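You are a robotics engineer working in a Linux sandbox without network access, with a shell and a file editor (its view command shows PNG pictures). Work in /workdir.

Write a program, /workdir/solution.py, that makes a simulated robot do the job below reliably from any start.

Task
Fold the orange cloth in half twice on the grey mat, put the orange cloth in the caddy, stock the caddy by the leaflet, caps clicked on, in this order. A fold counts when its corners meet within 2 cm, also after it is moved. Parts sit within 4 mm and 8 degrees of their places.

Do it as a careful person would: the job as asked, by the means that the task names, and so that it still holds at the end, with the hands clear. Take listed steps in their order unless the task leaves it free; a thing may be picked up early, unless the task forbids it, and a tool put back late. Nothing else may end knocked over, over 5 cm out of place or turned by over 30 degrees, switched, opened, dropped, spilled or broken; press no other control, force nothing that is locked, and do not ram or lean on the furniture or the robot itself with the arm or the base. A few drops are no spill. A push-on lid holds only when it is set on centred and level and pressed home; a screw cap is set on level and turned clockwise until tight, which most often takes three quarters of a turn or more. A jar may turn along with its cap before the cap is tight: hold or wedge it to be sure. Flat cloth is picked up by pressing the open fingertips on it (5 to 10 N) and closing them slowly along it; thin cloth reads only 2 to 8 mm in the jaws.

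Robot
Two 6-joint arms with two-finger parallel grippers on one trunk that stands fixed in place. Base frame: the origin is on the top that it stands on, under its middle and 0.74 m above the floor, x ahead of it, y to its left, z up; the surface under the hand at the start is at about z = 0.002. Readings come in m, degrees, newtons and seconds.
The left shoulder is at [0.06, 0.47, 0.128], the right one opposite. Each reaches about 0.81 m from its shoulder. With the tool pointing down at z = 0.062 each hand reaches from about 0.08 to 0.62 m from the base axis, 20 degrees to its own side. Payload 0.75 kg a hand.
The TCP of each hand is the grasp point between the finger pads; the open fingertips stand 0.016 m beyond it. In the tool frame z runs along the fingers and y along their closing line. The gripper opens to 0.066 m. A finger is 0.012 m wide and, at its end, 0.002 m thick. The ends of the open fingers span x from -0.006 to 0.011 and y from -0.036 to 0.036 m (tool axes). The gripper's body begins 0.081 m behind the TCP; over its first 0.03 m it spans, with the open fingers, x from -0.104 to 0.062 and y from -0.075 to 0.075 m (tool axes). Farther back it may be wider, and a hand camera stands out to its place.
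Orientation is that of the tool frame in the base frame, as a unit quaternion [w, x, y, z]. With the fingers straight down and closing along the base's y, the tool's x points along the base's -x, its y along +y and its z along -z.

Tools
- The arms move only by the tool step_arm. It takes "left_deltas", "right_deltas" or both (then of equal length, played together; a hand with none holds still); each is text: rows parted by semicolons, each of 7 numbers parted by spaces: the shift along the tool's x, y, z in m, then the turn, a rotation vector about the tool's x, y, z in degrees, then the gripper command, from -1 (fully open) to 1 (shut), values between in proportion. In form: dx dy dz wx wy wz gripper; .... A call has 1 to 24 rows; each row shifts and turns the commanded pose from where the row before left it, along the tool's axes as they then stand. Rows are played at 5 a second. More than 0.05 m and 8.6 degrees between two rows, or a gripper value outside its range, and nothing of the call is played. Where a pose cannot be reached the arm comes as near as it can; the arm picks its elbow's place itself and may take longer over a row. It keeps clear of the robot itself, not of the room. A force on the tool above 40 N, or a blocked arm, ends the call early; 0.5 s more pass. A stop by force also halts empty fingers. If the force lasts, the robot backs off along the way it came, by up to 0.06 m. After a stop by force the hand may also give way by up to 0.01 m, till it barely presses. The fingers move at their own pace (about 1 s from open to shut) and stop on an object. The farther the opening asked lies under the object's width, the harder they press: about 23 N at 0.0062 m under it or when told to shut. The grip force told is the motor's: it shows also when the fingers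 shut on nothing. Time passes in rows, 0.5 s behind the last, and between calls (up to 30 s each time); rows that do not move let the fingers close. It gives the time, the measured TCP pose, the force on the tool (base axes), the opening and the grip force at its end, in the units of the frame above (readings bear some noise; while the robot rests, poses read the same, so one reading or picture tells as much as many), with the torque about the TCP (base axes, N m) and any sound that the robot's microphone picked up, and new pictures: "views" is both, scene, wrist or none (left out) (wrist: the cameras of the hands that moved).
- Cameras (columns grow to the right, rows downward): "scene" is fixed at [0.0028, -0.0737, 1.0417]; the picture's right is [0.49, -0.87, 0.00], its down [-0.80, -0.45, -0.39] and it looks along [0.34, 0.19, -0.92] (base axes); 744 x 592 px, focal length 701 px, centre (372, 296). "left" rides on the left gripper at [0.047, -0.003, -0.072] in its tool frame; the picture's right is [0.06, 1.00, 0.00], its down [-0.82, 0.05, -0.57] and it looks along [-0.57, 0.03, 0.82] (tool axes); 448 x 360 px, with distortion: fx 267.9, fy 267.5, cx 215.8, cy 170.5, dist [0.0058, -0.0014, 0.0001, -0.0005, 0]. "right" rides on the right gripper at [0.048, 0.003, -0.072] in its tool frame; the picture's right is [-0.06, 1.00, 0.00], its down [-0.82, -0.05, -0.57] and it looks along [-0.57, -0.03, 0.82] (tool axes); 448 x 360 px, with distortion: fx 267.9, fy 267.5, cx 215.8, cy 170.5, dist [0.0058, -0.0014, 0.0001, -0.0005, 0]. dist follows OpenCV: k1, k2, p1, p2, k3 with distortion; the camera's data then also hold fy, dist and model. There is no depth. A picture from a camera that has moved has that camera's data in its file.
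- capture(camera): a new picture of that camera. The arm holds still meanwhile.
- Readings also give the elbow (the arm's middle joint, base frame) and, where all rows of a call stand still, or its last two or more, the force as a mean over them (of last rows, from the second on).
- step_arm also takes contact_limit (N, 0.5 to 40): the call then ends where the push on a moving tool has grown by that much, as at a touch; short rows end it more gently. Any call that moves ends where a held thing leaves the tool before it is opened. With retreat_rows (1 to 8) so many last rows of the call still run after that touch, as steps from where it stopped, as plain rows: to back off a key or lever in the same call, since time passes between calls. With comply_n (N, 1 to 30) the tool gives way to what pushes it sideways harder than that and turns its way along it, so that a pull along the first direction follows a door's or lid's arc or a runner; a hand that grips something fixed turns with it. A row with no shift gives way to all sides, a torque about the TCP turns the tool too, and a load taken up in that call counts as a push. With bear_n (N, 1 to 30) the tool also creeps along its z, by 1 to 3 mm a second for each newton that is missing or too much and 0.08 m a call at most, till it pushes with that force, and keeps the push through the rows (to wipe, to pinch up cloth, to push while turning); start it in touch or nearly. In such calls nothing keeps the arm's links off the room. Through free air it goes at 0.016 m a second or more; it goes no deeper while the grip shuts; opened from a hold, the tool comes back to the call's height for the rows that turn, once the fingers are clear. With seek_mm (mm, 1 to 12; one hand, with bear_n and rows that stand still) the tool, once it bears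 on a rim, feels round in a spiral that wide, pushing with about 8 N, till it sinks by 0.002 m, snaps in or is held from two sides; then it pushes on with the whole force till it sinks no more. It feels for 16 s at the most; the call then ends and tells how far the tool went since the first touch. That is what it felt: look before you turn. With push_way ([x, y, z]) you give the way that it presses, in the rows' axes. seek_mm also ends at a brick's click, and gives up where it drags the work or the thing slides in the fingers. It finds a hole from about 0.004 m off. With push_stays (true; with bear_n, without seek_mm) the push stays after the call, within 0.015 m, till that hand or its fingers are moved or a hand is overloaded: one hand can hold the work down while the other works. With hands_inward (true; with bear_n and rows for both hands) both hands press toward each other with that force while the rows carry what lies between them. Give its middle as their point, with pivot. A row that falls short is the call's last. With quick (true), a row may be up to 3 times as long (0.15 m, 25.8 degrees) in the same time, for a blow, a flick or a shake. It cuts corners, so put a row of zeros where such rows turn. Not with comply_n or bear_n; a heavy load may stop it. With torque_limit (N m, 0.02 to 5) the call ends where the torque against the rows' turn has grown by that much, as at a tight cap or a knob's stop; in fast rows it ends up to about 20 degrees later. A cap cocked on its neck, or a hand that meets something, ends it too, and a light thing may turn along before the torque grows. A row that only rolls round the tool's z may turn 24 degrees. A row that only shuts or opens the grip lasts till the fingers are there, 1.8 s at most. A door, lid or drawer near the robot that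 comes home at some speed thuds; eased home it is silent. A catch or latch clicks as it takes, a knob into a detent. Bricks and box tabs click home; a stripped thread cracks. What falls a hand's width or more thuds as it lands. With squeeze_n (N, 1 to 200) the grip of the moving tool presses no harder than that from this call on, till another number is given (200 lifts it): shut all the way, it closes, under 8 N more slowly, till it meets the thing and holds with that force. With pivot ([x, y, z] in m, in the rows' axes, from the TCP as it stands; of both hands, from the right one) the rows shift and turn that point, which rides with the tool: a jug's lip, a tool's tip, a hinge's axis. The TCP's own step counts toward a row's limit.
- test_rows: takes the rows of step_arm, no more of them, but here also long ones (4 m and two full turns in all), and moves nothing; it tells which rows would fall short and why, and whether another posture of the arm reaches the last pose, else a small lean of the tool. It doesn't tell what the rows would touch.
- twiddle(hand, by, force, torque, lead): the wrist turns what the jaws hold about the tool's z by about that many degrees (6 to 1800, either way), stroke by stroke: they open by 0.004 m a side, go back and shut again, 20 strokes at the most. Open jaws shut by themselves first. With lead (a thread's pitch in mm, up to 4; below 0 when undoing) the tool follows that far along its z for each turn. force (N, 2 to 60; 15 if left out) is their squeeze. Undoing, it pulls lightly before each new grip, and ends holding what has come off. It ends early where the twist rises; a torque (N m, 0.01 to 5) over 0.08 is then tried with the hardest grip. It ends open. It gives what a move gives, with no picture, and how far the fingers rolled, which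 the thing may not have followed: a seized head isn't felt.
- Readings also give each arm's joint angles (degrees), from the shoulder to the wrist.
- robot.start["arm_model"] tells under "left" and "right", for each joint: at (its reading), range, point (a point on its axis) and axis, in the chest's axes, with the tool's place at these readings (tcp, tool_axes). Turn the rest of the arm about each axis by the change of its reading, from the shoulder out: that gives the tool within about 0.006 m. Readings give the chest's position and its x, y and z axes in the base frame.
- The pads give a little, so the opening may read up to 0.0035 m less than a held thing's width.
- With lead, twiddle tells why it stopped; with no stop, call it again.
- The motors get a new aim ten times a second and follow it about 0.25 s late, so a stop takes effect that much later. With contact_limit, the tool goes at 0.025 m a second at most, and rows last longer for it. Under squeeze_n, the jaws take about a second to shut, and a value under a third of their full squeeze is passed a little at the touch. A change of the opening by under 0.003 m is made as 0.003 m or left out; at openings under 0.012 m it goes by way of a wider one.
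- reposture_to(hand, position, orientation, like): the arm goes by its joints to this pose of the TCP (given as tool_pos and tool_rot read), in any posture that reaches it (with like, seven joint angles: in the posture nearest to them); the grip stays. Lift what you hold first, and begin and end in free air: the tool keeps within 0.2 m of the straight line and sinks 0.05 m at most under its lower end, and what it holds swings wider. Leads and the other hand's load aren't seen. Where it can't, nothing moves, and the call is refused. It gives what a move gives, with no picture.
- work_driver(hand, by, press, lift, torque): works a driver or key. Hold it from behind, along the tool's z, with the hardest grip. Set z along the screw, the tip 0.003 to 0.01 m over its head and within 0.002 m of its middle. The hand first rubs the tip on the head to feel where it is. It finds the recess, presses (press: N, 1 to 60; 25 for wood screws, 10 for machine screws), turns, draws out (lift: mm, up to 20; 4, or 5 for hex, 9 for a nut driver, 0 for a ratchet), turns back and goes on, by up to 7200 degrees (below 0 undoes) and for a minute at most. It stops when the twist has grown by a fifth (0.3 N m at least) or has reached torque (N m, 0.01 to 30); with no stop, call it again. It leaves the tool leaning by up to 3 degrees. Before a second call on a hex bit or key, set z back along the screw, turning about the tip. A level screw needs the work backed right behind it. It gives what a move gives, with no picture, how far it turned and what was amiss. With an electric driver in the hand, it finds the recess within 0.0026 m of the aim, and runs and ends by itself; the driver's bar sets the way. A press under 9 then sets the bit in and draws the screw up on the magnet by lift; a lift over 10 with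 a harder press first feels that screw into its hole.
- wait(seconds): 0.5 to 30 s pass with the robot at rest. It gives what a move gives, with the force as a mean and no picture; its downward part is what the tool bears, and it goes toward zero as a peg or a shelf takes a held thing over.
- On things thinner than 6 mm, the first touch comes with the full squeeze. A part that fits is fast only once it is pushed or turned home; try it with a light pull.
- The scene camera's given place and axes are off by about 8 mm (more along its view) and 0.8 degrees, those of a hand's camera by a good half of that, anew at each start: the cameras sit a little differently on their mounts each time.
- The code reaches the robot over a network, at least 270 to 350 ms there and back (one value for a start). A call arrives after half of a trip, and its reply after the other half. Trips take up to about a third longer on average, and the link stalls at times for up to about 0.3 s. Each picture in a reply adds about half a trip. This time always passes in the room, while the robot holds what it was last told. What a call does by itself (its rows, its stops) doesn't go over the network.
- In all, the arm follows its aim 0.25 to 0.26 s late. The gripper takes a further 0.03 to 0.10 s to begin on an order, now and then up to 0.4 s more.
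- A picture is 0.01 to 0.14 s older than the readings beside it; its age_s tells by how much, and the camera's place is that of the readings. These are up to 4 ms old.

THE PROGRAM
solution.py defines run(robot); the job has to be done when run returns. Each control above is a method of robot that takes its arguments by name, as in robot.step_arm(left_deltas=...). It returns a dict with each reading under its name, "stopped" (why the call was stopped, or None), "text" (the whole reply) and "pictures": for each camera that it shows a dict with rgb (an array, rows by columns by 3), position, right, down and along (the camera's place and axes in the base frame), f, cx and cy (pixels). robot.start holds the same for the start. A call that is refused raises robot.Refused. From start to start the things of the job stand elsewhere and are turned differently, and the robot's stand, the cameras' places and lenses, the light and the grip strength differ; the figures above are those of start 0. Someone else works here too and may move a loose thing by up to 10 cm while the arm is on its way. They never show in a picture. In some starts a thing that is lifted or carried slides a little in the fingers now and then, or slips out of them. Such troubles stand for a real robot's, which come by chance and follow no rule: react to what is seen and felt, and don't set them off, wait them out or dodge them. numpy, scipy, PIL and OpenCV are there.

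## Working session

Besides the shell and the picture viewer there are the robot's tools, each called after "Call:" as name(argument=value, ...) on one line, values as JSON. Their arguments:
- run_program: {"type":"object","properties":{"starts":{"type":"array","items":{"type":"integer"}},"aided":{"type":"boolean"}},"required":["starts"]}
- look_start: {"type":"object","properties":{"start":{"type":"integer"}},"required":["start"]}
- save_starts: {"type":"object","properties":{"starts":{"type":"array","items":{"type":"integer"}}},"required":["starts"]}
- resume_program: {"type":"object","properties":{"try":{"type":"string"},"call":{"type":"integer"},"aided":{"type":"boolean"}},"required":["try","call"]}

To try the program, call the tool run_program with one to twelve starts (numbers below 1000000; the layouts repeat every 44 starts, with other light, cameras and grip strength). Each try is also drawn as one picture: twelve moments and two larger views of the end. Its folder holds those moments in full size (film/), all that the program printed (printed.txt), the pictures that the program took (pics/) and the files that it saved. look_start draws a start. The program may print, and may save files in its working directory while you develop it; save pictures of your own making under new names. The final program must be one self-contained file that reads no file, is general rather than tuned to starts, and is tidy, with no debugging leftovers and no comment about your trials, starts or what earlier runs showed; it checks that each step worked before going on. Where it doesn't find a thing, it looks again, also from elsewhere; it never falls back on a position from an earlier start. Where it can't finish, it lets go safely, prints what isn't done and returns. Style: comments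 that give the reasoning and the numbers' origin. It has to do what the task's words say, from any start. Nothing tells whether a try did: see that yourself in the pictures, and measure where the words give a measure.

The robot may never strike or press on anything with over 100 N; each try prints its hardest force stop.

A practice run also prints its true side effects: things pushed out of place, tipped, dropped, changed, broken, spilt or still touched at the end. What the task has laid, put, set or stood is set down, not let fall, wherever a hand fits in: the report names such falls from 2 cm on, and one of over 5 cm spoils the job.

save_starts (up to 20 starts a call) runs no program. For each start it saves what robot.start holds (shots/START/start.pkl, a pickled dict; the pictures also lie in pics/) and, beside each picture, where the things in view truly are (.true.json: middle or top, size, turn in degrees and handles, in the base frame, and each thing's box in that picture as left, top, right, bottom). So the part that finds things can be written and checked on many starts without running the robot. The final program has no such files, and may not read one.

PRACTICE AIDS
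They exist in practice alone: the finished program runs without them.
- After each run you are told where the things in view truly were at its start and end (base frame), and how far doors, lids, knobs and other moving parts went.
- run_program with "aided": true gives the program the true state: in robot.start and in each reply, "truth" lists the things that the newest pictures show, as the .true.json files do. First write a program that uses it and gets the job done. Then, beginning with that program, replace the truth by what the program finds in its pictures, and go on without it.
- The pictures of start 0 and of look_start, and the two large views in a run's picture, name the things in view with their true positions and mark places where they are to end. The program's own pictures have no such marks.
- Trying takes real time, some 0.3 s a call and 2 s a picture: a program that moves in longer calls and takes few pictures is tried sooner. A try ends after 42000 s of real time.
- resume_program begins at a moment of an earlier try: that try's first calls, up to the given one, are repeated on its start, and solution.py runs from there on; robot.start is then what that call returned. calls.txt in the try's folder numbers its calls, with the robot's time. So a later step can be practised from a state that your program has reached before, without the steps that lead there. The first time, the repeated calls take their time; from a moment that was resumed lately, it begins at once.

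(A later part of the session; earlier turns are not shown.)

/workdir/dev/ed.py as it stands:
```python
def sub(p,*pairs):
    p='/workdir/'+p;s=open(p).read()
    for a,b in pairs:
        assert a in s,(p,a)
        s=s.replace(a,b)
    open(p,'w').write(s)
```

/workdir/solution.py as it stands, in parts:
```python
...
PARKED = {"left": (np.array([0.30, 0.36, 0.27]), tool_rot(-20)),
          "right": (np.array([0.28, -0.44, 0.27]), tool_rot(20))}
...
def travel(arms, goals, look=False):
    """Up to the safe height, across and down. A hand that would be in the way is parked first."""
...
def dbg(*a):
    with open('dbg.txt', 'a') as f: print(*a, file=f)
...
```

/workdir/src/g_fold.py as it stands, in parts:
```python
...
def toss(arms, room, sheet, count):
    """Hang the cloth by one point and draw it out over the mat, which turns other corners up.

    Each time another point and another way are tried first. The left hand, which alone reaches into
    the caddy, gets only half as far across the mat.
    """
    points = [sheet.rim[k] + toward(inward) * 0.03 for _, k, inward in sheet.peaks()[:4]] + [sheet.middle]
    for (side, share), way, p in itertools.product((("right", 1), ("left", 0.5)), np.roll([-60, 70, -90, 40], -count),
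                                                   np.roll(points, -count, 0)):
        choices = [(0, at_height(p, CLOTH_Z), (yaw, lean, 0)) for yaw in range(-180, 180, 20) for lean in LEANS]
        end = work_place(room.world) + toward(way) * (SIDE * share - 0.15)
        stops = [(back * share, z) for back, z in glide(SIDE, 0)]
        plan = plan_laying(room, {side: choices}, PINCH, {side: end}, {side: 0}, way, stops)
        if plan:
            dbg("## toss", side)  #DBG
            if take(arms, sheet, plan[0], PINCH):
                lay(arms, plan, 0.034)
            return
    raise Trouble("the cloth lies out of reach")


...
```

```bash
cd /workdir; cat dev/c.sh; grep -nE "^##|sheet|stopped in" runs/152_start97/dbg.txt | cut -c1-260 | head -70
```

```text
# c.sh run : one line per start
for d in /workdir/runs/$1*; do echo -n "${d##*_start}: "; grep -h '^sheet\|^## \(pair\|toss\|MISS\|GONE\|STOP\|GAP\|BEND\)\|Trouble:\|Error' $d/dbg.txt | sed 's/^## //; s/^sheet \(.\)[a-z]* \([0-9.]*\) .*\] \(MIS \([0-9]*\)\)\? unseen.*/\1\2(\4)/; s/()//; s/\([a-z]\)0\./\1./; s/pair /P/' | cut -c1-60 | tr '\n' ' '; echo; done
19:## toss left
23:## GONE
34:## laid
36:sheet laid 0.279 [144, 141, 147, 143] [9, 1, 5, 6]  unseen 0 fur 0
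46:## laid
48:sheet laid 0.279 [145, 140, 147, 143] [9, 2, 5, 5]  unseen 0 fur 0
51:## toss left
76: 48  829 l n5 [0.3962 0.2558 0.0297] e [  2.9   0.9 -12.    0.1   0.1   0.5] F [-1.1, 0.3, -0.2] op 0.0 19.3  ['stopped in row 4 (left hand): the held thing left the tool; the commanded pose is now the measured one']
77:## MISS [0.0]
91:## laid
93:sheet laid 0.277 [143, 140, 147, 146] [0, 2, 4, 5]  unseen 0 fur 0
105:## toss left
116:## GAP 6
118:## GAP -5
120:## GAP -1
121: 69  908 l n21 [ 0.3737 -0.0008  0.2501] e [ 32.4 108.6 219.1  -7.3  -1.1   7.7] F [-1.0, 2.2, 1.2] op 0.0016 24.4  ['stopped in row 8 (left hand): the force on the tool passed its limit at 40 N (the readings are from after the stop) (hand on the other arm
122:## GAP -17
124:## STOP None
126:## GAP -17
128:## GAP -24
136:## laid
138:sheet laid 0.271 [186, 124, 127, 150] [11, 4, 20, 0]  unseen 0 fur 0
142:## pair 175f x-x
164: 88  967 l n24 [0.2144 0.006  0.2604] e [ 3.4 -1.3 -7.5  0.7 -0.   0.5] F [0.2, -3.3, 2.5] op 0.0 19.0  ['stopped in row 23 (left hand): the held thing left the tool; the commanded pose is now the measured one']
165: 88  967 r n24 [ 0.2117 -0.2568  0.2663] e [ 1.   0.3 -1.7 -0.4  1.  -0.6] F [-0.7, 0.6, 0.3] op 0.002 24.2  ['stopped in row 23 (left hand): the held thing left the tool; the commanded pose is now the measured one']
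183:## laid
185:sheet laid 0.390 [215, 145, 289, 166] [2, 56, 1, 16]  unseen 29 fur 55
190:## pair 147b 0-x
222:114 1040 l n24 [ 0.276  -0.0238  0.1386] e [ 79.6 -24.1 107.6 -23.1 -13.   -8.8] F [-1.9, 1.1, -2.1] op 0.0 18.7  ['stopped in row 12 (right hand): the force on the tool passed its limit at 40 N (the readings are from after the stop); the commanded pose is
223:114 1040 r n24 [ 0.292  -0.2166  0.1439] e [ 99.6  39.5 113.7   3.4   1.4   4.9] F [-3.5, -2.9, -0.7] op 0.002 23.7  ['stopped in row 12 (right hand): the force on the tool passed its limit at 40 N (the readings are from after the stop); the commanded pose
239:## laid
241:sheet laid 0.499 [169, 177, 254, 245] [44, 3, 7, 20]  unseen 0 fur 2946
244:## pair 138f 3-2~
284:## laid
286:sheet laid 0.868 [257, 236, 271, 275] [4, 9, 11, 5]  unseen 0 fur 241
313:## laid
315:sheet laid 0.977 [276, 269, 274, 279] [6, 2, 3, 6]  unseen 0 fur 0
342:## laid
344:sheet laid 0.993 [279, 269, 271, 283] [4, 1, 5, 2]  unseen 0 fur 0
351:## way 84 [[216, 44], [493, 15]]
395:## strip
397:sheet strip 0.531 [142, 284, 147, 283] [2, 5, 14, 2] MIS 17 unseen 0 fur 83
496:## packet
498:sheet packet 0.266 [139, 142, 144, 144] [2, 3, 6, 2] MIS 16 unseen 0 fur 35
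525:## tray
527:sheet tray 0.260 [145, 143, 137, 140] [3, 3, 5, 3] MIS 17 unseen 0 fur 0
```

```bash
cd /workdir; python - <<'E'
import sys; sys.path.insert(0,'dev')
from ed import sub
sub('src/g_fold.py',('''            dbg("## toss", side)  #DBG
''','''            dbg("## toss", side)  #DBG
            travel(arms, PARKED)
'''))
E
cp -r src dev/src_152; python dev/build.py final; python dev/dups.py; wc solution.py; cat src/b_view.py
```

```text
dups []
unused []
Trouble unused methods []
Edges unused methods []
View unused methods []
World unused methods []
Map unused methods []
Arms unused methods []
Room unused methods []
Part unused methods []
Sheet unused methods []
Mishap unused methods []
Load unused methods []
undefined []
hook clash []
lines 2661 long 1
  2661  17101 130807 solution.py
# ---------------------------------------------------------------------------------------------
# Pictures, and the calibration of the arms from them
# ---------------------------------------------------------------------------------------------

# Sizes of the mat and the caddy, measured in pictures. The caddy's own frame has x along the
# row of sockets, from the first to the last of the leaflet, and y from them toward the tray.
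MAT_HALF = np.array([0.21, 0.19])
MAT_TOP = 0.002
BLOCK = (np.array([-0.1, -0.125, 0.0]), np.array([0.1, -0.063, 0.024]))
TRAY = (np.array([-0.1, -0.063, 0.0]), np.array([0.1, 0.125, 0.034]))
TRAY_MIDDLE = np.array([0.0, 0.031, 0.004])
TRAY_HALF = np.array([0.096, 0.09])
SOCKETS = np.array([[x, -0.094, 0.024] for x in (-0.07025, -0.01925, 0.02875, 0.07075)])
SOCKET_RADII = (0.0165, 0.0215, 0.013, 0.0175)
SOCKET_DEPTH = 0.02

# Colours are told by ln(red / green) and ln(blue / green), which shade hardly changes. Each
# camera's cast is taken out by bringing the wooden top to these values.
WOOD = np.array([0.25, -0.48])


class Edges:
    """Points on a thing's edges, with the edge's direction and the normals of both its faces."""

    def __init__(self, rows):
        self.at, self.along, self.first, self.second = (np.array(c, float) for c in zip(*rows))


def box_edges(low, high, spacing=0.009):
    rows, axes = [], np.eye(3)
    for a, i, j in itertools.product(range(3), (0, 1), (0, 1)):
        b, c = (a + 1) % 3, (a + 2) % 3
        count = max(1, int((high[a] - low[a]) / spacing))
        for t in (np.arange(count) + 0.5) / count:
            p = np.empty(3)
            p[a], p[b], p[c] = low[a] + (high[a] - low[a]) * t, (low, high)[i][b], (low, high)[j][c]
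            rows.append((p, axes[a], axes[b] * (2 * i - 1), axes[c] * (2 * j - 1)))
    return rows


MAT_EDGES = Edges(r for r in box_edges(np.r_[-MAT_HALF, 0], np.r_[MAT_HALF, MAT_TOP])
                  if r[0][2] == MAT_TOP)
CADDY_EDGES = Edges(r for r in box_edges(*BLOCK) + box_edges(*TRAY) if r[0][1] != TRAY[0][1])
RIM_EDGES = Edges((centre + radius * toward(a), toward(a + 90), -toward(a), -toward(a))
                  for centre, radius in zip(SOCKETS, SOCKET_RADII) for a in range(0, 360, 15))


def finger_lines(opening, sign):
    """The corners of a fingertip and the directions of the two long edges that outline the finger
    in its hand's camera (tool frame; triangulated from pictures at several openings)."""
    near, far = (np.array([x, sign * opening / 2, TIP[2]]) for x in (0.0074, -0.0028))
    return near, far, np.array([0.18, sign * 0.511, -1]), np.array([-0.363, sign * 0.101, -1])


def finger_edges(opening):
    rows = []
    for sign in (-1, 1):
        near, far, outer, inner = finger_lines(opening, sign)
        for start, way, steps, out in ((near, outer, np.linspace(0.002, 0.03, 14), [1, 0, 0]),
                                       (far, inner, np.linspace(0.003, 0.055, 20), [0, -sign, 0]),
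                                       (near, far - near, np.linspace(0.2, 0.8, 6), [0, -sign, 0])):
            rows += [(start + way * t, unit(way), out, out) for t in steps]
    return Edges(rows)


def read_pose(reply, side):
    turn = Rotation.from_quat(np.roll(reply[side + "_tool_rot"], -1))
    return np.array(reply[side + "_tool_pos"], float), turn.as_matrix()


def sample(image, pixels, order=1, outside=None):
    mode = {"mode": "nearest"} if outside is None else {"cval": outside}
    return ndimage.map_coordinates(image, [pixels[..., 1], pixels[..., 0]], order=order, **mode)


def blobs(mask, least):
    """The connected parts of a mask with at least so many pixels, the largest first."""
    count, labels, stats, _ = cv2.connectedComponentsWithStats(mask.astype(np.uint8))
    order = sorted(range(1, count), key=lambda k: -stats[k, cv2.CC_STAT_AREA])
    return [labels == k for k in order if stats[k, cv2.CC_STAT_AREA] >= least]


def grow(mask, pixels):
    """The mask widened by so many pixels, or narrowed for a negative number."""
    disc = cv2.getStructuringElement(cv2.MORPH_ELLIPSE, (2 * abs(pixels) + 1,) * 2)
    return (cv2.dilate if pixels > 0 else cv2.erode)(mask.astype(np.uint8), disc) > 0


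class View:
    """A hand camera's picture with the best estimate of where it was taken."""

    def __init__(self, reply, side, world):
        picture = reply["pictures"][side]
        self.side, self.world, self.rgb = side, world, picture["rgb"]
        self.shape = self.rgb.shape[:2]
        self.opening = reply[side + "_opening"]
        p, R = read_pose(reply, side)
        self.joints = inverse(side, p, R)
        axes = np.array([picture["right"], picture["down"], picture["along"]]).T
        self.given_mount = R.T @ (picture["position"] - p), R.T @ axes
        self.given_focal = np.array([picture["f"], picture.get("fy", picture["f"])])
        self.centre = np.array([picture["cx"], picture["cy"]]) - 0.5
        self.radial = picture.get("dist", [0.0])[0]
        self.play = np.zeros(6)     # what the arm's model misses in this one posture
        self.covered = np.zeros(self.shape, bool)   # by parts, which hide the caddy's edges
        self.smooth = cv2.GaussianBlur(self.rgb.astype(np.float32), (0, 0), 0.7) + 4
        world.mounts.setdefault(side, self.given_mount)
        self.balance()
        self.place()

    def balance(self):
        cast = self.world.casts.get(self.side, np.zeros(2))
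        image = self.smooth * np.exp([-cast[0], 0, -cast[1]]).astype(np.float32)
        red, green, blue = np.moveaxis(image, 2, 0)
        level = image.mean(axis=2)
        self.light = np.log(level)
        self.red, self.blue = np.log(red / green), np.log(blue / green)
        # Differences instead of ratios keep a blurred edge in its place.
        self.tealness, self.warmth = (green - red) / level, (red - blue) / level
        wood = (np.abs(self.red - WOOD[0]) < 0.12) & (np.abs(self.blue - WOOD[1]) < 0.15)
        self.table_light = np.median(self.light[wood] if wood.mean() > 0.02 else self.light)

    def place(self):
        """Take up the newest calibration."""
        self.tool = self.world.tool_pose(self.side, self.joints, self.play)
        self.at, self.axes = self.world.camera_pose(self.side, self.tool)
        self.focal = self.given_focal * (1 + self.world.arm(self.side)[FOCAL] / 100)
        mask = np.zeros(self.shape, np.uint8)
        for sign in (-1, 1):
            near, far, outer, inner = finger_lines(self.opening, sign)
            # The last two corners take in the bulge at the finger's root.
            corners = [near, far, far + inner * 0.085, near + outer * 0.055,
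                       near + outer * 0.046 + [0.005, 0, 0], near + outer * 0.046 + [0.005, sign * 0.05, 0],
                       near + outer * 0.07 + [-0.03, sign * 0.05, 0]]
            outline = self.pixels(self.from_tool(np.array(corners)))
            cv2.fillConvexPoly(mask, cv2.convexHull(np.round(outline).astype(np.int32)), 1)
        self.free = ~grow(mask, 3)

    def from_tool(self, points):
        return self.tool[0] + points @ self.tool[1].T

    def for_arm(self, point):
        """Where the arm has to aim, from about this posture, to meet a point seen here."""
        p, R = self.world.tool_pose(self.side, self.joints)
        return p + R @ ((point - self.tool[0]) @ self.tool[1])

    def depth(self, points):
        return (points - self.at) @ self.axes[:, 2]

    def pixels(self, points):
        local = (points - self.at) @ self.axes
        flat = local[..., :2] / np.maximum(local[..., 2:], 0.005)
        bulge = 1 + self.radial * np.minimum((flat ** 2).sum(-1, keepdims=True), 2)
        return flat * bulge * self.focal + self.centre

    def rays(self, pixels):
        flat = (np.asarray(pixels, float) - self.centre) / self.focal
        flat = flat / (1 + self.radial * (flat ** 2).sum(-1, keepdims=True))
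        return np.concatenate([flat, np.ones_like(flat[..., :1])], axis=-1) @ self.axes.T

    def on_plane(self, pixels, z):
        rays = self.rays(pixels)
        return self.at + rays * (z - self.at[2]) / np.minimum(rays[..., 2:], -1e-3)

    def sees(self, points):
        return (sample(self.free, self.pixels(points), 0, False) > 0) & (self.depth(points) > 0.02)

    def find_edges(self, points, along, outward, image, span, least, free=None):
        """Search across predicted edges for where the image falls most steeply going outward.

        Gives the indices of the points with such a fall, its pixels and the pixel normals.
        """
        start = self.pixels(points)
        tangent = unit(self.pixels(points + along * 1e-3) - start)
        normal = tangent[:, ::-1] * [1, -1]
        normal *= np.sign(((self.pixels(points + outward * 1e-3) - start) * normal).sum(1))[:, None]
        steps = np.arange(-span - 2, span + 2.1, 0.5)
        line = start[:, None] + steps[None, :, None] * normal[:, None]
        profile = np.mean([sample(image, line + k * tangent[:, None]) for k in (-1.5, 0, 1.5)], 0)
        steps, fall = steps[2:-2], profile[:, :-4] - profile[:, 4:]
        fall = fall * sample(self.free if free is None else free, line[:, 2:-2], 0, False)
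        peak = np.argmax(fall * (1 - 0.3 * np.abs(steps) / span), 1).clip(1, len(steps) - 2)
        before, top, after = (fall[np.arange(len(points)), peak + k] for k in (-1, 0, 1))
        shift = 0.25 * (before - after) / np.minimum(before - 2 * top + after, -1e-6)
        found = start + (steps[peak] + shift.clip(-0.5, 0.5))[:, None] * normal
        good = np.flatnonzero((top > least) & (before > 0) & (after > 0) & (self.depth(points) > 0.02))
        return good, found[good], normal[good]

    def slopes(self, points, normals):
        """How far the points' pixels move along the normals for a m of their own motion."""
        local = (points - self.at) @ self.axes
        scaled = normals * self.focal / local[:, 2:]
        along = -(scaled * local[:, :2]).sum(1, keepdims=True) / local[:, 2:]
        return np.hstack([scaled, along]) @ self.axes.T

    def teal(self):
        return (self.red < -0.3) & (self.blue > -0.42) & (self.blue < 0.1 - 0.1 * self.red)

    def grey(self):
        return (np.abs(self.red) < 0.15) & (np.abs(self.blue) < 0.25)

    def orange(self):
        return (self.red > 0.2 - 0.36 * self.blue) & (self.blue < -0.2) & (self.red < -1.5 * self.blue)


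def moved(pose, change):
    """A pose shifted by change[:3] (mm) and turned by change[3:] about its own origin."""
    return pose[0] + change[:3] * 1e-3, rot(change[3:]) @ pose[1]


def difference(pose, other):
    return np.r_[(pose[0] - other[0]) * 1e3, rotvec(pose[1] @ other[1].T)]


# What is unknown about an arm, with its likely size (mm, degrees, degrees per N m, per cent).
# The tool is some mm and 2 to 6 degrees off its reading and the camera about 5 mm and 0.4 degrees
# off its given mount; these terms explain that to about 1 mm and 0.15 degrees, the PLAY.
ZEROS, SAG, STAND, MOUNT, FOCAL = slice(0, 6), slice(6, 12), slice(12, 18), slice(18, 24), 24
ARM_SPREAD = np.r_[1.5, 1, 1.2, 2.5, 2.5, 2, 0.01, 0.04, 0.4, 0.7, 0.7, 2,
                   6, 3, 3, 0.25, 0.25, 0.01, 4, 4, 4, 0.25, 0.25, 0.25, 0.5]
PLAY = np.r_[0.8, 0.8, 0.8, 0.15, 0.15, 0.15]
# The caddy may rest with one end on the mat, hence its leeway in height and tilt.
THING_SPREAD = {"mat": np.r_[30, 30, 0.05, 0.01, 0.01, 6], "caddy": np.r_[30, 30, 0.6, 0.15, 0.15, 8]}
NUDGE = np.r_[3, 3, 0.05, 0.01, 0.01, 1.5]     # it slides easily, so every fit allows for this much
SLOTS = {"left": slice(0, 25), "right": slice(25, 50), "mat": slice(50, 56), "caddy": slice(56, 62)}


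class World:
    """One least-squares estimate of both arms' errors and of the mat's and caddy's poses."""

    def __init__(self):
        self.state, self.prior = np.zeros(62), np.zeros(62)
        self.cov = np.diag(np.r_[ARM_SPREAD, ARM_SPREAD, THING_SPREAD["mat"], THING_SPREAD["caddy"]] ** 2)
        self.rough, self.mounts, self.casts = {}, {}, {}

    def arm(self, side):
        return self.state[SLOTS[side]]

    def pose(self, thing):
        return moved(self.rough[thing], self.state[SLOTS[thing]])

    def point(self, thing, own):
        p, R = self.pose(thing)
        return p + np.asarray(own) @ R.T

    def own(self, thing, points):
        p, R = self.pose(thing)
        return (points - p) @ R

    def put(self, thing, x, y, yaw):
        """Start afresh from a rough pose of the thing."""
        slot = SLOTS[thing]
        self.rough[thing] = np.array([x, y, 0.0]), rot_z(yaw)
        self.state[slot] = self.prior[slot] = 0
        self.cov[slot, :] = self.cov[:, slot] = 0
        self.cov[slot, slot] = np.diag(THING_SPREAD[thing] ** 2)

    def tool_pose(self, side, joints, play=np.zeros(6), errors=None):
        """Where the tool truly is at these joint readings."""
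        e = self.arm(side) if errors is None else errors
        p, R, _, _ = forward(side, joints + e[ZEROS] + e[SAG] * gravity_torque(side, joints))
        origin, tilt = moved((SHOULDER[side], np.eye(3)), e[STAND])
        return moved((origin + tilt @ (p - SHOULDER[side]), tilt @ R), play)

    def joints_for(self, side, pose):
        """The joint readings at which the tool truly has this pose."""
        e = self.arm(side)
        origin, tilt = moved((SHOULDER[side], np.eye(3)), e[STAND])
        joints = inverse(side, SHOULDER[side] + tilt.T @ (pose[0] - origin), tilt.T @ pose[1]) - e[ZEROS]
        return joints - e[SAG] * gravity_torque(side, joints)

    def camera_pose(self, side, tool, errors=None):
        e = self.arm(side) if errors is None else errors
        p, R = moved(self.mounts[side], e[MOUNT])
        return tool[0] + tool[1] @ p, tool[1] @ R

    def learn_cast(self, views):
        """The commonest warm colour in a camera's pictures of the table is the wood's."""
        side = views[0].side
        old = self.casts.get(side, np.zeros(2))
        warm = np.concatenate([np.stack([v.red, v.blue], -1)[v.free & (v.light > 4)][::5] for v in views])
        counts, reds, blues = np.histogram2d(*(warm + old).T, (np.arange(0.1, 0.48, 0.01),
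                                                               np.arange(-0.72, -0.27, 0.01)))
        i, j = np.unravel_index(ndimage.gaussian_filter(counts, 3).argmax(), counts.shape)
        self.casts[side] = np.array([reds[i], blues[j]]) - WOOD
        for view in views:
            view.balance()

    def sightings(self, view, thing, span):
        """Edge points of a thing in a view: a list of (points, their pixels, pixel normals, how many were sought)."""
        if thing == "fingers":
            e = finger_edges(view.opening)
            points, R = view.from_tool(e.at), view.tool[1]
            i, found, normal = view.find_edges(points, e.along @ R.T, e.first @ R.T, -view.light, span,
                                               0.25, np.ones(view.shape, bool))
            return [(points[i], found, normal, len(points))]
        p, R = self.pose(thing)
        plans = {"mat": [(MAT_EDGES, -view.warmth, span, 0.15)],
                 "caddy": [(CADDY_EDGES, view.tealness, span, 0.15), (RIM_EDGES, view.light, min(span, 8), 0.12)]}
        result = []
        for e, image, reach, least in plans[thing]:
            points, along, first, second = p + e.at @ R.T, e.along @ R.T, e.first @ R.T, e.second @ R.T
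            keep = view.sees(points) & ~sample(view.covered, view.pixels(points), 0)
            if e is CADDY_EDGES:    # only its outline: there one face is seen and the other is not
                sight = view.at - points
                keep &= ((sight * first).sum(1) > 0) != ((sight * second).sum(1) > 0)
            outward = (first + second) * ([1, 1, 0] if e is MAT_EDGES else 1)
            i, found, normal = view.find_edges(points[keep], along[keep], outward[keep], image, reach, least,
                                               view.free & ~view.covered)
            inside, outside = found - 2.5 * normal, found + 2.5 * normal
            if e is MAT_EDGES:
                fits = (sample(view.warmth, inside) < 0.3) & (sample(view.tealness, inside) < 0.2)
                fits &= sample(view.red, outside) < 0.45
            else:
                fits = sample(view.tealness, outside if e is RIM_EDGES else inside) > 0.2
            result.append((points[keep][i][fits], found[fits], normal[fits], keep.sum()))
        return result

    def adjust(self, views, things, spans, keep=True):
        """Fit the estimate to the things' edges in these views, searching ever closer (pixels).

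        With keep the result becomes the prior knowledge, so a view should be kept only once.
        """
        cov = self.cov.copy()
        cov[SLOTS["caddy"], SLOTS["caddy"]] += np.diag(NUDGE ** 2)
        weight = np.linalg.inv(cov)
        for span in spans:
            normal, gradient, plays = weight.copy(), weight @ (self.state - self.prior), []
            for view in views:
                view.place()
                H, g = self.equations(view, things, span)
                own = np.linalg.inv(H[-6:, -6:] + np.diag(PLAY ** -2.0))
                pull = g[-6:] + view.play / PLAY ** 2
                normal += H[:-6, :-6] - H[:-6, -6:] @ own @ H[-6:, :-6]
                gradient += g[:-6] - H[:-6, -6:] @ own @ pull
                plays.append((own @ pull, own @ H[-6:, :-6]))
            step = -np.linalg.solve(normal, gradient)
            self.state += step
            for view, (alone, coupled) in zip(views, plays):
                view.play = view.play - alone - coupled @ step
        if keep:
            self.prior, self.cov = self.state.copy(), np.linalg.inv(normal)
        for view in views:
            view.place()

    def equations(self, view, things, span):
        """Normal equations of one view in the state and, last, the view's own play."""
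        side, size, camera = view.side, len(self.state) + 6, (view.at, view.axes)
        motion = np.zeros((6, size))    # of the camera, for each unknown
        for k, change in enumerate(np.eye(FOCAL + 1)[:FOCAL] * 1e-3):
            errors = self.arm(side) + change
            tool = self.tool_pose(side, view.joints, view.play, errors)
            motion[:, SLOTS[side].start + k] = difference(self.camera_pose(side, tool, errors), camera) * 1e3
        for k, change in enumerate(np.eye(6) * 1e-3):
            motion[:, k - 6] = difference(self.camera_pose(side, moved(view.tool, change)), camera) * 1e3
        on_mount = np.zeros(size, bool)
        on_mount[SLOTS[side]][MOUNT] = True

        def rigid(slopes, arms):
            return np.hstack([slopes * 1e-3, np.radians(np.cross(arms, slopes))])

        H, g = np.zeros((size, size)), np.zeros(size)
        for thing in things:
            for points, found, normal, _ in self.sightings(view, thing, span):
                shown, slopes = view.pixels(points), view.slopes(points, normal)
                J = -rigid(slopes, points - view.at) @ motion
                if thing == "fingers":
                    J *= on_mount
                else:
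                    J[:, SLOTS[thing]] = rigid(slopes, points - self.pose(thing)[0])
                J[:, SLOTS[side].start + FOCAL] = ((shown - view.centre) * normal).sum(1) / 100
                miss = ((shown - found) * normal).sum(1)
                # Neighbouring points share their errors, so each counts as good to 1 pixel only.
                scale = max(1.0, span / 5)
                weights = 1 / (scale ** 2 + (miss * 1.5) ** 2)
                H += J.T @ (J * weights[:, None])
                g += J.T @ (weights * miss)
        return H, g

    def support(self, views, thing):
        """For each kind of the thing's edges: how many points lie within a pixel of the estimate, of how many."""
        return np.sum([[(np.sum(np.abs(((view.pixels(points) - found) * normal).sum(1)) < 1), sought)
                        for points, found, normal, sought in self.sightings(view, thing, 4)] for view in views], 0)

    def copy(self):
        return [part.copy() for part in (self.state, self.prior, self.cov, self.rough)]

    def restore(self, saved, views=()):
        self.state, self.prior, self.cov, self.rough = (part.copy() for part in saved)
        for view in views:
            view.play = np.zeros(6)
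            view.place()


class Map:
    """A square grid over the table, for what the views show as seen from straight above."""

    def __init__(self, low, high, cell):
        self.low, self.cell = np.array(low[:2], float), cell
        self.shape = tuple(np.ceil((np.array(high[:2]) - self.low) / cell).astype(int)[::-1])

    def points(self, z):
        rows, columns = np.indices(self.shape)
        return self.to_table(np.stack([columns, rows], -1), z)

    def to_table(self, cells, z):
        xy = self.low + np.asarray(cells) * self.cell
        return np.concatenate([xy, np.full_like(xy[..., :1], z)], axis=-1)

    def to_cells(self, points):
        return (np.asarray(points)[..., :2] - self.low) / self.cell

    def warp(self, view, image, z):
        """The image on the plane at height z, and where the view sees that plane."""
        points = self.points(z)
        return sample(image.astype(np.float32), view.pixels(points)), view.sees(points)


TABLE = Map((-0.1, -0.65), (0.7, 0.65), 0.005)


def find_rectangle(views, colour, half, z):
    """x, y and yaw (up to half a turn) of the rectangle that this colour fills best, or None."""
    votes, seen = np.zeros(TABLE.shape), np.zeros(TABLE.shape)
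    for view in views:
        mask, visible = TABLE.warp(view, colour(view), z)
        votes += (2 * mask - 1) * visible
        seen += visible
    votes = (votes / np.maximum(seen, 1)).astype(np.float32)
    reach = int(norm(half) / TABLE.cell) + 6
    offsets = np.moveaxis(np.indices((2 * reach + 1,) * 2)[::-1] - reach, 0, -1) * TABLE.cell
    best = (0.15 * 4 * half.prod() / TABLE.cell ** 2, None)    # less than that is no find
    for yaw in range(0, 180, 3):
        beyond = (np.abs(offsets @ rot_z(yaw)[:2, :2]) - half).max(-1)
        # The colour should fill the rectangle and be missing from a band around it.
        kernel = np.where(beyond < 0, 1, np.where(beyond < 0.025, -1, 0)).astype(np.float32)
        score = cv2.filter2D(votes, -1, kernel, borderType=cv2.BORDER_CONSTANT)
        _, top, _, cell = cv2.minMaxLoc(score)
        if top > best[0]:
            best = top, (*TABLE.to_table(cell, z)[:2], yaw)
    return best[1]


WIDE = (30, 22, 16, 11, 8, 6, 4, 3, 3)      # 6 degrees of error are 28 pixels
CLOSE = (8, 5, 3, 3)


def caddy_in_place(world, views, spans=WIDE[2:]):
    """Fit the caddy near its last place; it is there if most of the edges in view bear that out."""
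    saved = world.copy()
    world.adjust(views, ("caddy", "mat"), spans)
    met, shown = world.support(views, "caddy").sum(0)
    dbg("caddy", difference(world.pose("caddy"), moved(saved[3]["caddy"], saved[0][SLOTS["caddy"]]))[[0, 1, 5]].round(1), world.support(views, "caddy").tolist())  #DBG
    if met >= max(8, 0.45 * shown):
        return True
    world.restore(saved, views)
    return False


def settle_heading(world, views, things, rough, quarters):
    """Fit the first of the things at each of so many quarter turns, as its rough outline is nearly
    square. The fit that most edges bear out is kept, if its last kind of edges shows at all."""
    if rough is None:
        return False
    saved, tries = world.copy(), []
    for quarter in range(quarters):
        world.put(things[0], rough[0], rough[1], rough[2] + 90 * quarter)
        world.adjust(views, things, WIDE, keep=False)
        met = world.support(views, things[0])[:, 0]
        tries.append((met[0] + 2 * met[-1], met[-1], world.copy()))
        world.restore(saved, views)
    dbg("heading", things[0], [int(t[0]) for t in tries])  #DBG
    _, met, best = max(tries, key=lambda t: t[0])
    if met >= 15:
        world.restore(best, views)
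    return met >= 15


def find_mat(world, views):
    # The cloth lies on the mat and the caddy may, so their pixels tell nothing about it.
    rough = find_rectangle(views, lambda view: view.grey() + 0.5 * (view.teal() | view.orange()), MAT_HALF, MAT_TOP)
    return settle_heading(world, views, ("mat",), rough, 2)


def find_caddy(world, views):
    rough = find_rectangle(views, View.teal, np.array([0.1, 0.125]), 0.02)
    return settle_heading(world, views, ("caddy", "mat"), rough, 4)
```

```bash
cd /workdir; cat src/e_find.py
```

```text
# ---------------------------------------------------------------------------------------------
# Finding the parts
# ---------------------------------------------------------------------------------------------


class Part:
    """A turned part. Its frame has the origin in the middle of its foot and z along its axis.

    profile: (height, radius) in mm, measured in side views, as far up as it has its own colour.
    grip: the height of the fingertips (mm) that hold it, and the squeeze (N).
    posts: (radius, height) in mm of the cylinders that enclose it.
    colour: the mask of its pixels in a view. contrast: an image that falls at its outline.
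    marks: rings of a telling colour as (height, radius, degrees that they face up, colour).
    tuft: the colour of what sticks out of its top and frays the outline there, if anything does.
    """

    def __init__(self, profile, posts, grip, colour, contrast, marks, tuft=None):
        self.profile, self.posts = np.array(profile) * 1e-3, np.array(posts) * 1e-3
        self.colour, self.contrast, self.marks, self.tuft = colour, contrast, marks, tuft
        self.radius, self.height = self.posts.max(0)
        self.grip, self.squeeze = grip[0] * 1e-3, grip[1]
        self.middle, self.is_cap = self.profile[:, 0].max() / 2, len(profile) == 2
        self.points = np.array([toward(a) * r + UP * z for z, r in self.profile for a in range(0, 360, 12)])
        self.ring = np.arange(len(self.points)) // 30
        self.rings = len(profile) - bool(tuft)

    def outline(self, view, pose):
        """Points along the outline as the view has it, with their tangents and outward ways."""
        points = pose[0] + self.points @ pose[1].T
        pixels = view.pixels(points)
        hull = cv2.convexHull(pixels.astype(np.float32), returnPoints=False).ravel()
        at, along = [np.zeros((0, 3))], [np.zeros((0, 3))]
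        for a, b in zip(hull, np.roll(hull, -1)):
            lower, upper = sorted(self.ring[[a, b]])
            if upper - lower <= 1 and upper < self.rings:    # other sides of the hull bridge a hollow
                count = int(min(norm(pixels[b] - pixels[a]) / 4, 40)) + 1
                at.append(points[a] + np.outer((np.arange(count) + 0.5) / count, points[b] - points[a]))
                along.append(np.tile(unit(points[b] - points[a]), (count, 1)))
        at, along = np.vstack(at), np.vstack(along)
        return at, along, at - points.mean(0)

    def cover(self, view, pose):
        """The pixels that the part may take up."""
        mask = np.zeros(view.shape, np.uint8)
        for radius, height in self.posts:
            rims = np.array([toward(a) * radius + UP * z for z in (0, height) for a in range(0, 360, 30)])
            rims = pose[0] + rims @ pose[1].T
            if view.depth(rims).min() > 0.02:
                cv2.fillConvexPoly(mask, cv2.convexHull(np.round(view.pixels(rims)).astype(np.int32)), 1)
        return mask > 0

    def fit(self, views, pose, spread, free, contrast=None, spans=(16, 12, 8, 5, 3, 3)):
        """Fit the pose to the outline. spread: how far it may be off along and about its own axes."""
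        start, images = pose, [(contrast or self.contrast)(view) for view in views]
        axes = np.kron(np.eye(2), pose[1])
        for span in spans:
            H = axes / np.square(spread) @ axes.T
            g = H @ difference(pose, start)
            for view, image, unhidden in zip(views, images, free):
                at, along, outward = self.outline(view, pose)
                i, found, normal = view.find_edges(at, along, outward, image, span, 0.15, unhidden)
                slopes = view.slopes(at[i], normal)
                J = np.hstack([slopes * 1e-3, np.radians(np.cross(at[i] - pose[0], slopes))])
                miss = ((view.pixels(at[i]) - found) * normal).sum(1)
                weights = 1 / (max(1.0, span / 3) ** 2 + miss ** 2)
                H += J.T @ (J * weights[:, None])
                g += J.T @ (weights * miss)
            pose = moved(pose, -np.linalg.solve(H, g))
        return pose

    def likeness(self, views, pose, free, benefit=0.0):
        """Two shares: how well the part's colour fills its outline and ends there, and its marks show.

        benefit is the share given to a mark that no view shows.
        """
        hits, seen = np.zeros((2, 1 + len(self.marks)))
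        round_it = np.array([toward(a) for a in range(0, 360, 20)]) @ pose[1].T
        for view, unhidden in zip(views, free):
            at, _, outward = self.outline(view, pose)
            inside, edge, mask = view.pixels(at - outward * 0.3), view.pixels(at), self.colour(view)
            outside = edge + unit(edge - inside) * np.maximum(4, norm(edge - inside) * 0.8)[:, None]
            shown = sample(unhidden, inside, 0, False) & sample(unhidden, outside, 0, False)
            hits[0] += np.sum(shown * (1.0 * sample(mask, inside, 0) - sample(mask, outside, 0))) / max(len(at), 1)
            seen[0] += shown.sum() / max(len(at), 1)
            for k, (z, radius, rise, colour) in enumerate(self.marks, 1):
                points = pose[0] + (pose[1][:, 2] * z + round_it * radius) * 1e-3
                facing = unit(round_it + pose[1][:, 2] * np.tan(np.radians(rise)))
                # What is seen at a grazing angle blurs with its neighbours, and counts for less.
                shown = np.clip(3 * (unit(view.at - points) * facing).sum(1) - 0.6, 0, 1)
                shown *= sample(unhidden, view.pixels(points), 0, False)
                hits[k] += np.mean(shown * sample(colour(view), view.pixels(points), 0))
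                seen[k] += shown.mean()
        return max(hits[0] / (seen[0] + 0.05), 0), ((hits + 0.05 * benefit) / (seen + 0.05))[1:].min()

    def sharpness(self, views, pose, free):
        """The share of the outline that lies on an edge, to about a pixel."""
        met, shown = 0, 5
        for view, unhidden in zip(views, free):
            at, along, outward = self.outline(view, pose)
            i, found, normal = view.find_edges(at, along, outward, self.contrast(view), 3, 0.1, unhidden)
            met += np.exp(-((view.pixels(at[i]) - found) * normal).sum(1) ** 2 / 1.5).sum()
            shown += sample(unhidden, view.pixels(at), 0, False).sum()
        return met / shown

    def tufted(self, views, pose):
        """The share of the views that show the tuft at the top."""
        top = (pose[0] + pose[1][:, 2] * self.height)[None]
        return np.mean([sample(grow(self.tuft(view), 2), view.pixels(top), 0) for view in views])

    def on_head(self, views, foot):
        """Whether it stands upside down. A cap's hollow is then darker than its rim by 0.35 or more
        in the logarithm, where a closed top or a side is even to 0.25."""
        def ring(view, radius):
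            points = [foot + UP * self.height + toward(a) * radius for a in range(0, 360, 15)]
            return sample(view.light, view.pixels(np.array(points)))

        return self.is_cap and np.median([np.maximum(ring(view, self.radius - 0.001), ring(view, self.radius - 0.0017))
                                          - ring(view, 0.55 * self.radius) for view in views]) > 0.3


def is_red(view):
    return (view.red > 0.8) & (view.red > -1.5 * view.blue)


def is_yellow(view):
    return (view.blue < -0.85) & (view.red > 0.05) & (view.red < 0.15 - 0.28 * view.blue)


def is_green(view):
    return (view.red < -0.05) & (view.blue < -0.2 + 0.15 * view.red) & ~view.teal()


def is_lime(view):
    return (view.red < 0.02) & (view.blue < -0.7) & (view.blue < 2 * view.red)


def is_blue(view):
    return (view.blue > 0.05) & (view.red < -0.2)


def is_bluish(view):
    return (view.blue - view.red > 0.1) & (view.blue > -0.15)


def is_white(view):
    return (view.blue - view.red > -0.56) & (np.abs(view.red) < 0.2) & (view.light > view.table_light - 0.7)


def is_dark(view):
    return (view.light < view.table_light - 0.7) & (np.abs(view.red - 0.2) < 0.4) & (view.blue > -0.5)


def is_black(view):
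    return (view.light < view.table_light - 0.6) & (view.blue > -0.36) & (np.abs(view.red - 0.1) < 0.3)


# In the order of the search: the plainer parts are looked for where the striking ones are not.
PARTS = {
    "blower": Part([(0, 20.5), (26, 21), (40, 23.2), (50, 23.3), (60, 20.8), (70, 16.5), (81, 6)],
                   [(23.5, 74), (10, 118)], (31, 10), is_red, lambda v: -v.tealness, [(55, 22, 15, is_red)]),
    "tube": Part([(0, 12.5), (67, 12.5), (77, 9.5)], [(12.5, 79)], (39, 200),
                 is_yellow, lambda v: v.tealness + v.warmth, [(55, 11, 30, is_yellow)], tuft=is_white),
    "pot": Part([(0, 17), (36, 17), (44, 14.5)], [(17, 44)], (24, 200),
                is_green, lambda v: v.tealness, [(44, 7, 89, is_lime)]),
    "blue cap": Part([(0, 12), (29, 11.7)], [(12, 29)], (7, 200), is_blue, lambda v: -v.warmth, [(29, 6, 89, is_blue)]),
    "bottle": Part([(0, 15.8), (66, 15.8), (74, 11.5), (85, 9)], [(16, 74), (10, 96)], (40, 200),
                   lambda v: is_white(v) | is_bluish(v), lambda v: -v.warmth,
                   [(51, 15.8, 0, is_blue), (72, 12.5, 30, is_white)]),
    "lid": Part([(0, 18), (15, 17.7)], [(18, 15)], (3.5, 200), is_green, lambda v: v.tealness, [(15, 11, 89, is_green)]),
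    "black cap": Part([(0, 13), (17, 12.7)], [(13, 17)], (4, 200), is_dark, lambda v: -v.light, [(17, 7, 89, is_black)])}
STANDING = np.r_[15, 15, 0.3, 0.01, 0.01, 0.01]
LYING = np.r_[2, 15, 15, 15, 2, 0.01]
LIKE_ENOUGH = 0.25


def upright(foot):
    return np.asarray(foot, float), np.eye(3)


def lying(part, middle, way):
    """The pose of a part on its side, with its top toward this heading and its x axis down."""
    R = rot_z(way) @ rot_y(90)
    return at_height(middle, part.radius) - R[:, 2] * part.middle, R


def covers(view, room, but=()):
    masks = [PARTS[name].cover(view, upright(foot)) for name, foot in room.parts().items() if name not in but]
    return np.any([np.zeros(view.shape, bool), *masks], 0)


def unhidden(view, room, name):
    """The pixels where no finger and no other known part can hide this one or pass for it."""
    return view.free & ~covers(view, room, (name,))


def patches(room, part, views, free, colour, height, behind=0.0):
    """The places on the table under patches of a colour at this height that are of the part's size."""
    places = []
    for view, shown in zip(views, free):
        for blob in blobs(grow(grow(colour(view) & shown, 2), -3), 15)[:10]:
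            middle = view.on_plane(np.argwhere(blob).mean(0)[::-1], height)
            area = blob.sum() * (view.depth(middle) / view.focal[0]) ** 2
            if 0.2 * part.radius ** 2 < area < 3 * part.radius * (part.height + 2 * part.radius):
                places.append(at_height(middle, 0) + unit(at_height(middle - view.at, 0)) * behind)
    return [place for place in places if room.on_table(place)]


def thinned(places, apart):
    kept = []
    for place in places:
        if all(norm(place - earlier) > apart for earlier in kept):
            kept.append(place)
    return kept


def showing(views, free, point):
    """The views that show this point, and their free pixels."""
    near = [k for k, view in enumerate(views) if view.sees(point[None])[0]]
    return [views[k] for k in near], [free[k] for k in near]


def find_part(room, name, views):
    """The foot of a part that stands on the table, or None."""
    part = PARTS[name]
    free = [unhidden(view, room, name) for view in views]
    height, radius, rise, telling = part.marks[0]
    behind = 0.7e-3 * radius * (rise == 0)      # of an upright wall only the half toward the camera shows
    best = 0, None
    for foot in thinned(patches(room, part, views, free, telling, height * 1e-3, behind), 0.006):
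        near, shown = showing(views, free, foot + UP * part.middle)
        pose = part.fit(near, upright(foot), STANDING, shown)
        likeness = np.prod(part.likeness(near, pose, shown))
        if likeness > LIKE_ENOUGH and likeness * room.trust(name, pose[0]) > best[0]:
            best = likeness * room.trust(name, pose[0]), at_height(pose[0], 0)
        dbg_like(name, foot, pose[0], likeness, len(near))  #DBG
    return best[1]


def find_fallen(room, name, views, near, places=None):
    """(score, pose) of a part that may stand, lie or stand on its head, at the likeliest of these places.

    The right pose scores 0.2 to 0.8. A dropped part stays within about 0.2 m of where it fell.
    """
    part = PARTS[name]
    free = [unhidden(view, room, name) for view in views]
    if places is None:
        places = thinned([place for colour in (part.marks[0][3], part.colour)
                          for place in patches(room, part, views, free, colour, part.radius)], 0.012)
    rated = [(0, None)]
    for place in places:
        own, shown = showing(views, free, at_height(place, part.radius))
        if not own:
            continue
        prior = room.trust(name, place) * np.exp(-(norm(place - near) / 0.35) ** 2)

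        def score(pose):
            fill, marks = part.likeness(own, pose, shown, 0.6)
            # A cap is all of one colour, so its mark tells nothing about the way it lies.
            marks = 1 if part.is_cap else marks * min(0.6 + part.tufted(own, pose), 1) if part.tuft else marks
            return fill * marks * part.sharpness(own, pose, shown) * prior

        foot, axes = pose = part.fit(own, upright(at_height(place, 0)), STANDING, shown)
        if part.on_head(own, foot):     # the hollow's edges draw the fit off the outline
            rated.append((1.8 * score(pose), (foot + UP * part.height, axes @ rot_y(180))))
            continue
        rated.append((1.2 * score(pose), pose))     # a squat part's outline is much the same either way
        poses = [part.fit(own, lying(part, place, way), LYING, shown) for way in range(0, 360, 30)]
        rated += [(score(pose), pose) for pose in poses]
    return max(rated, key=lambda choice: choice[0])
```

```bash
cd /workdir; grep -n -i "dbg\|traceback\|pickle\|open(" solution.py | head; awk 'length>130' solution.py | wc -l; python -c "import solution"
```

```text
2
```

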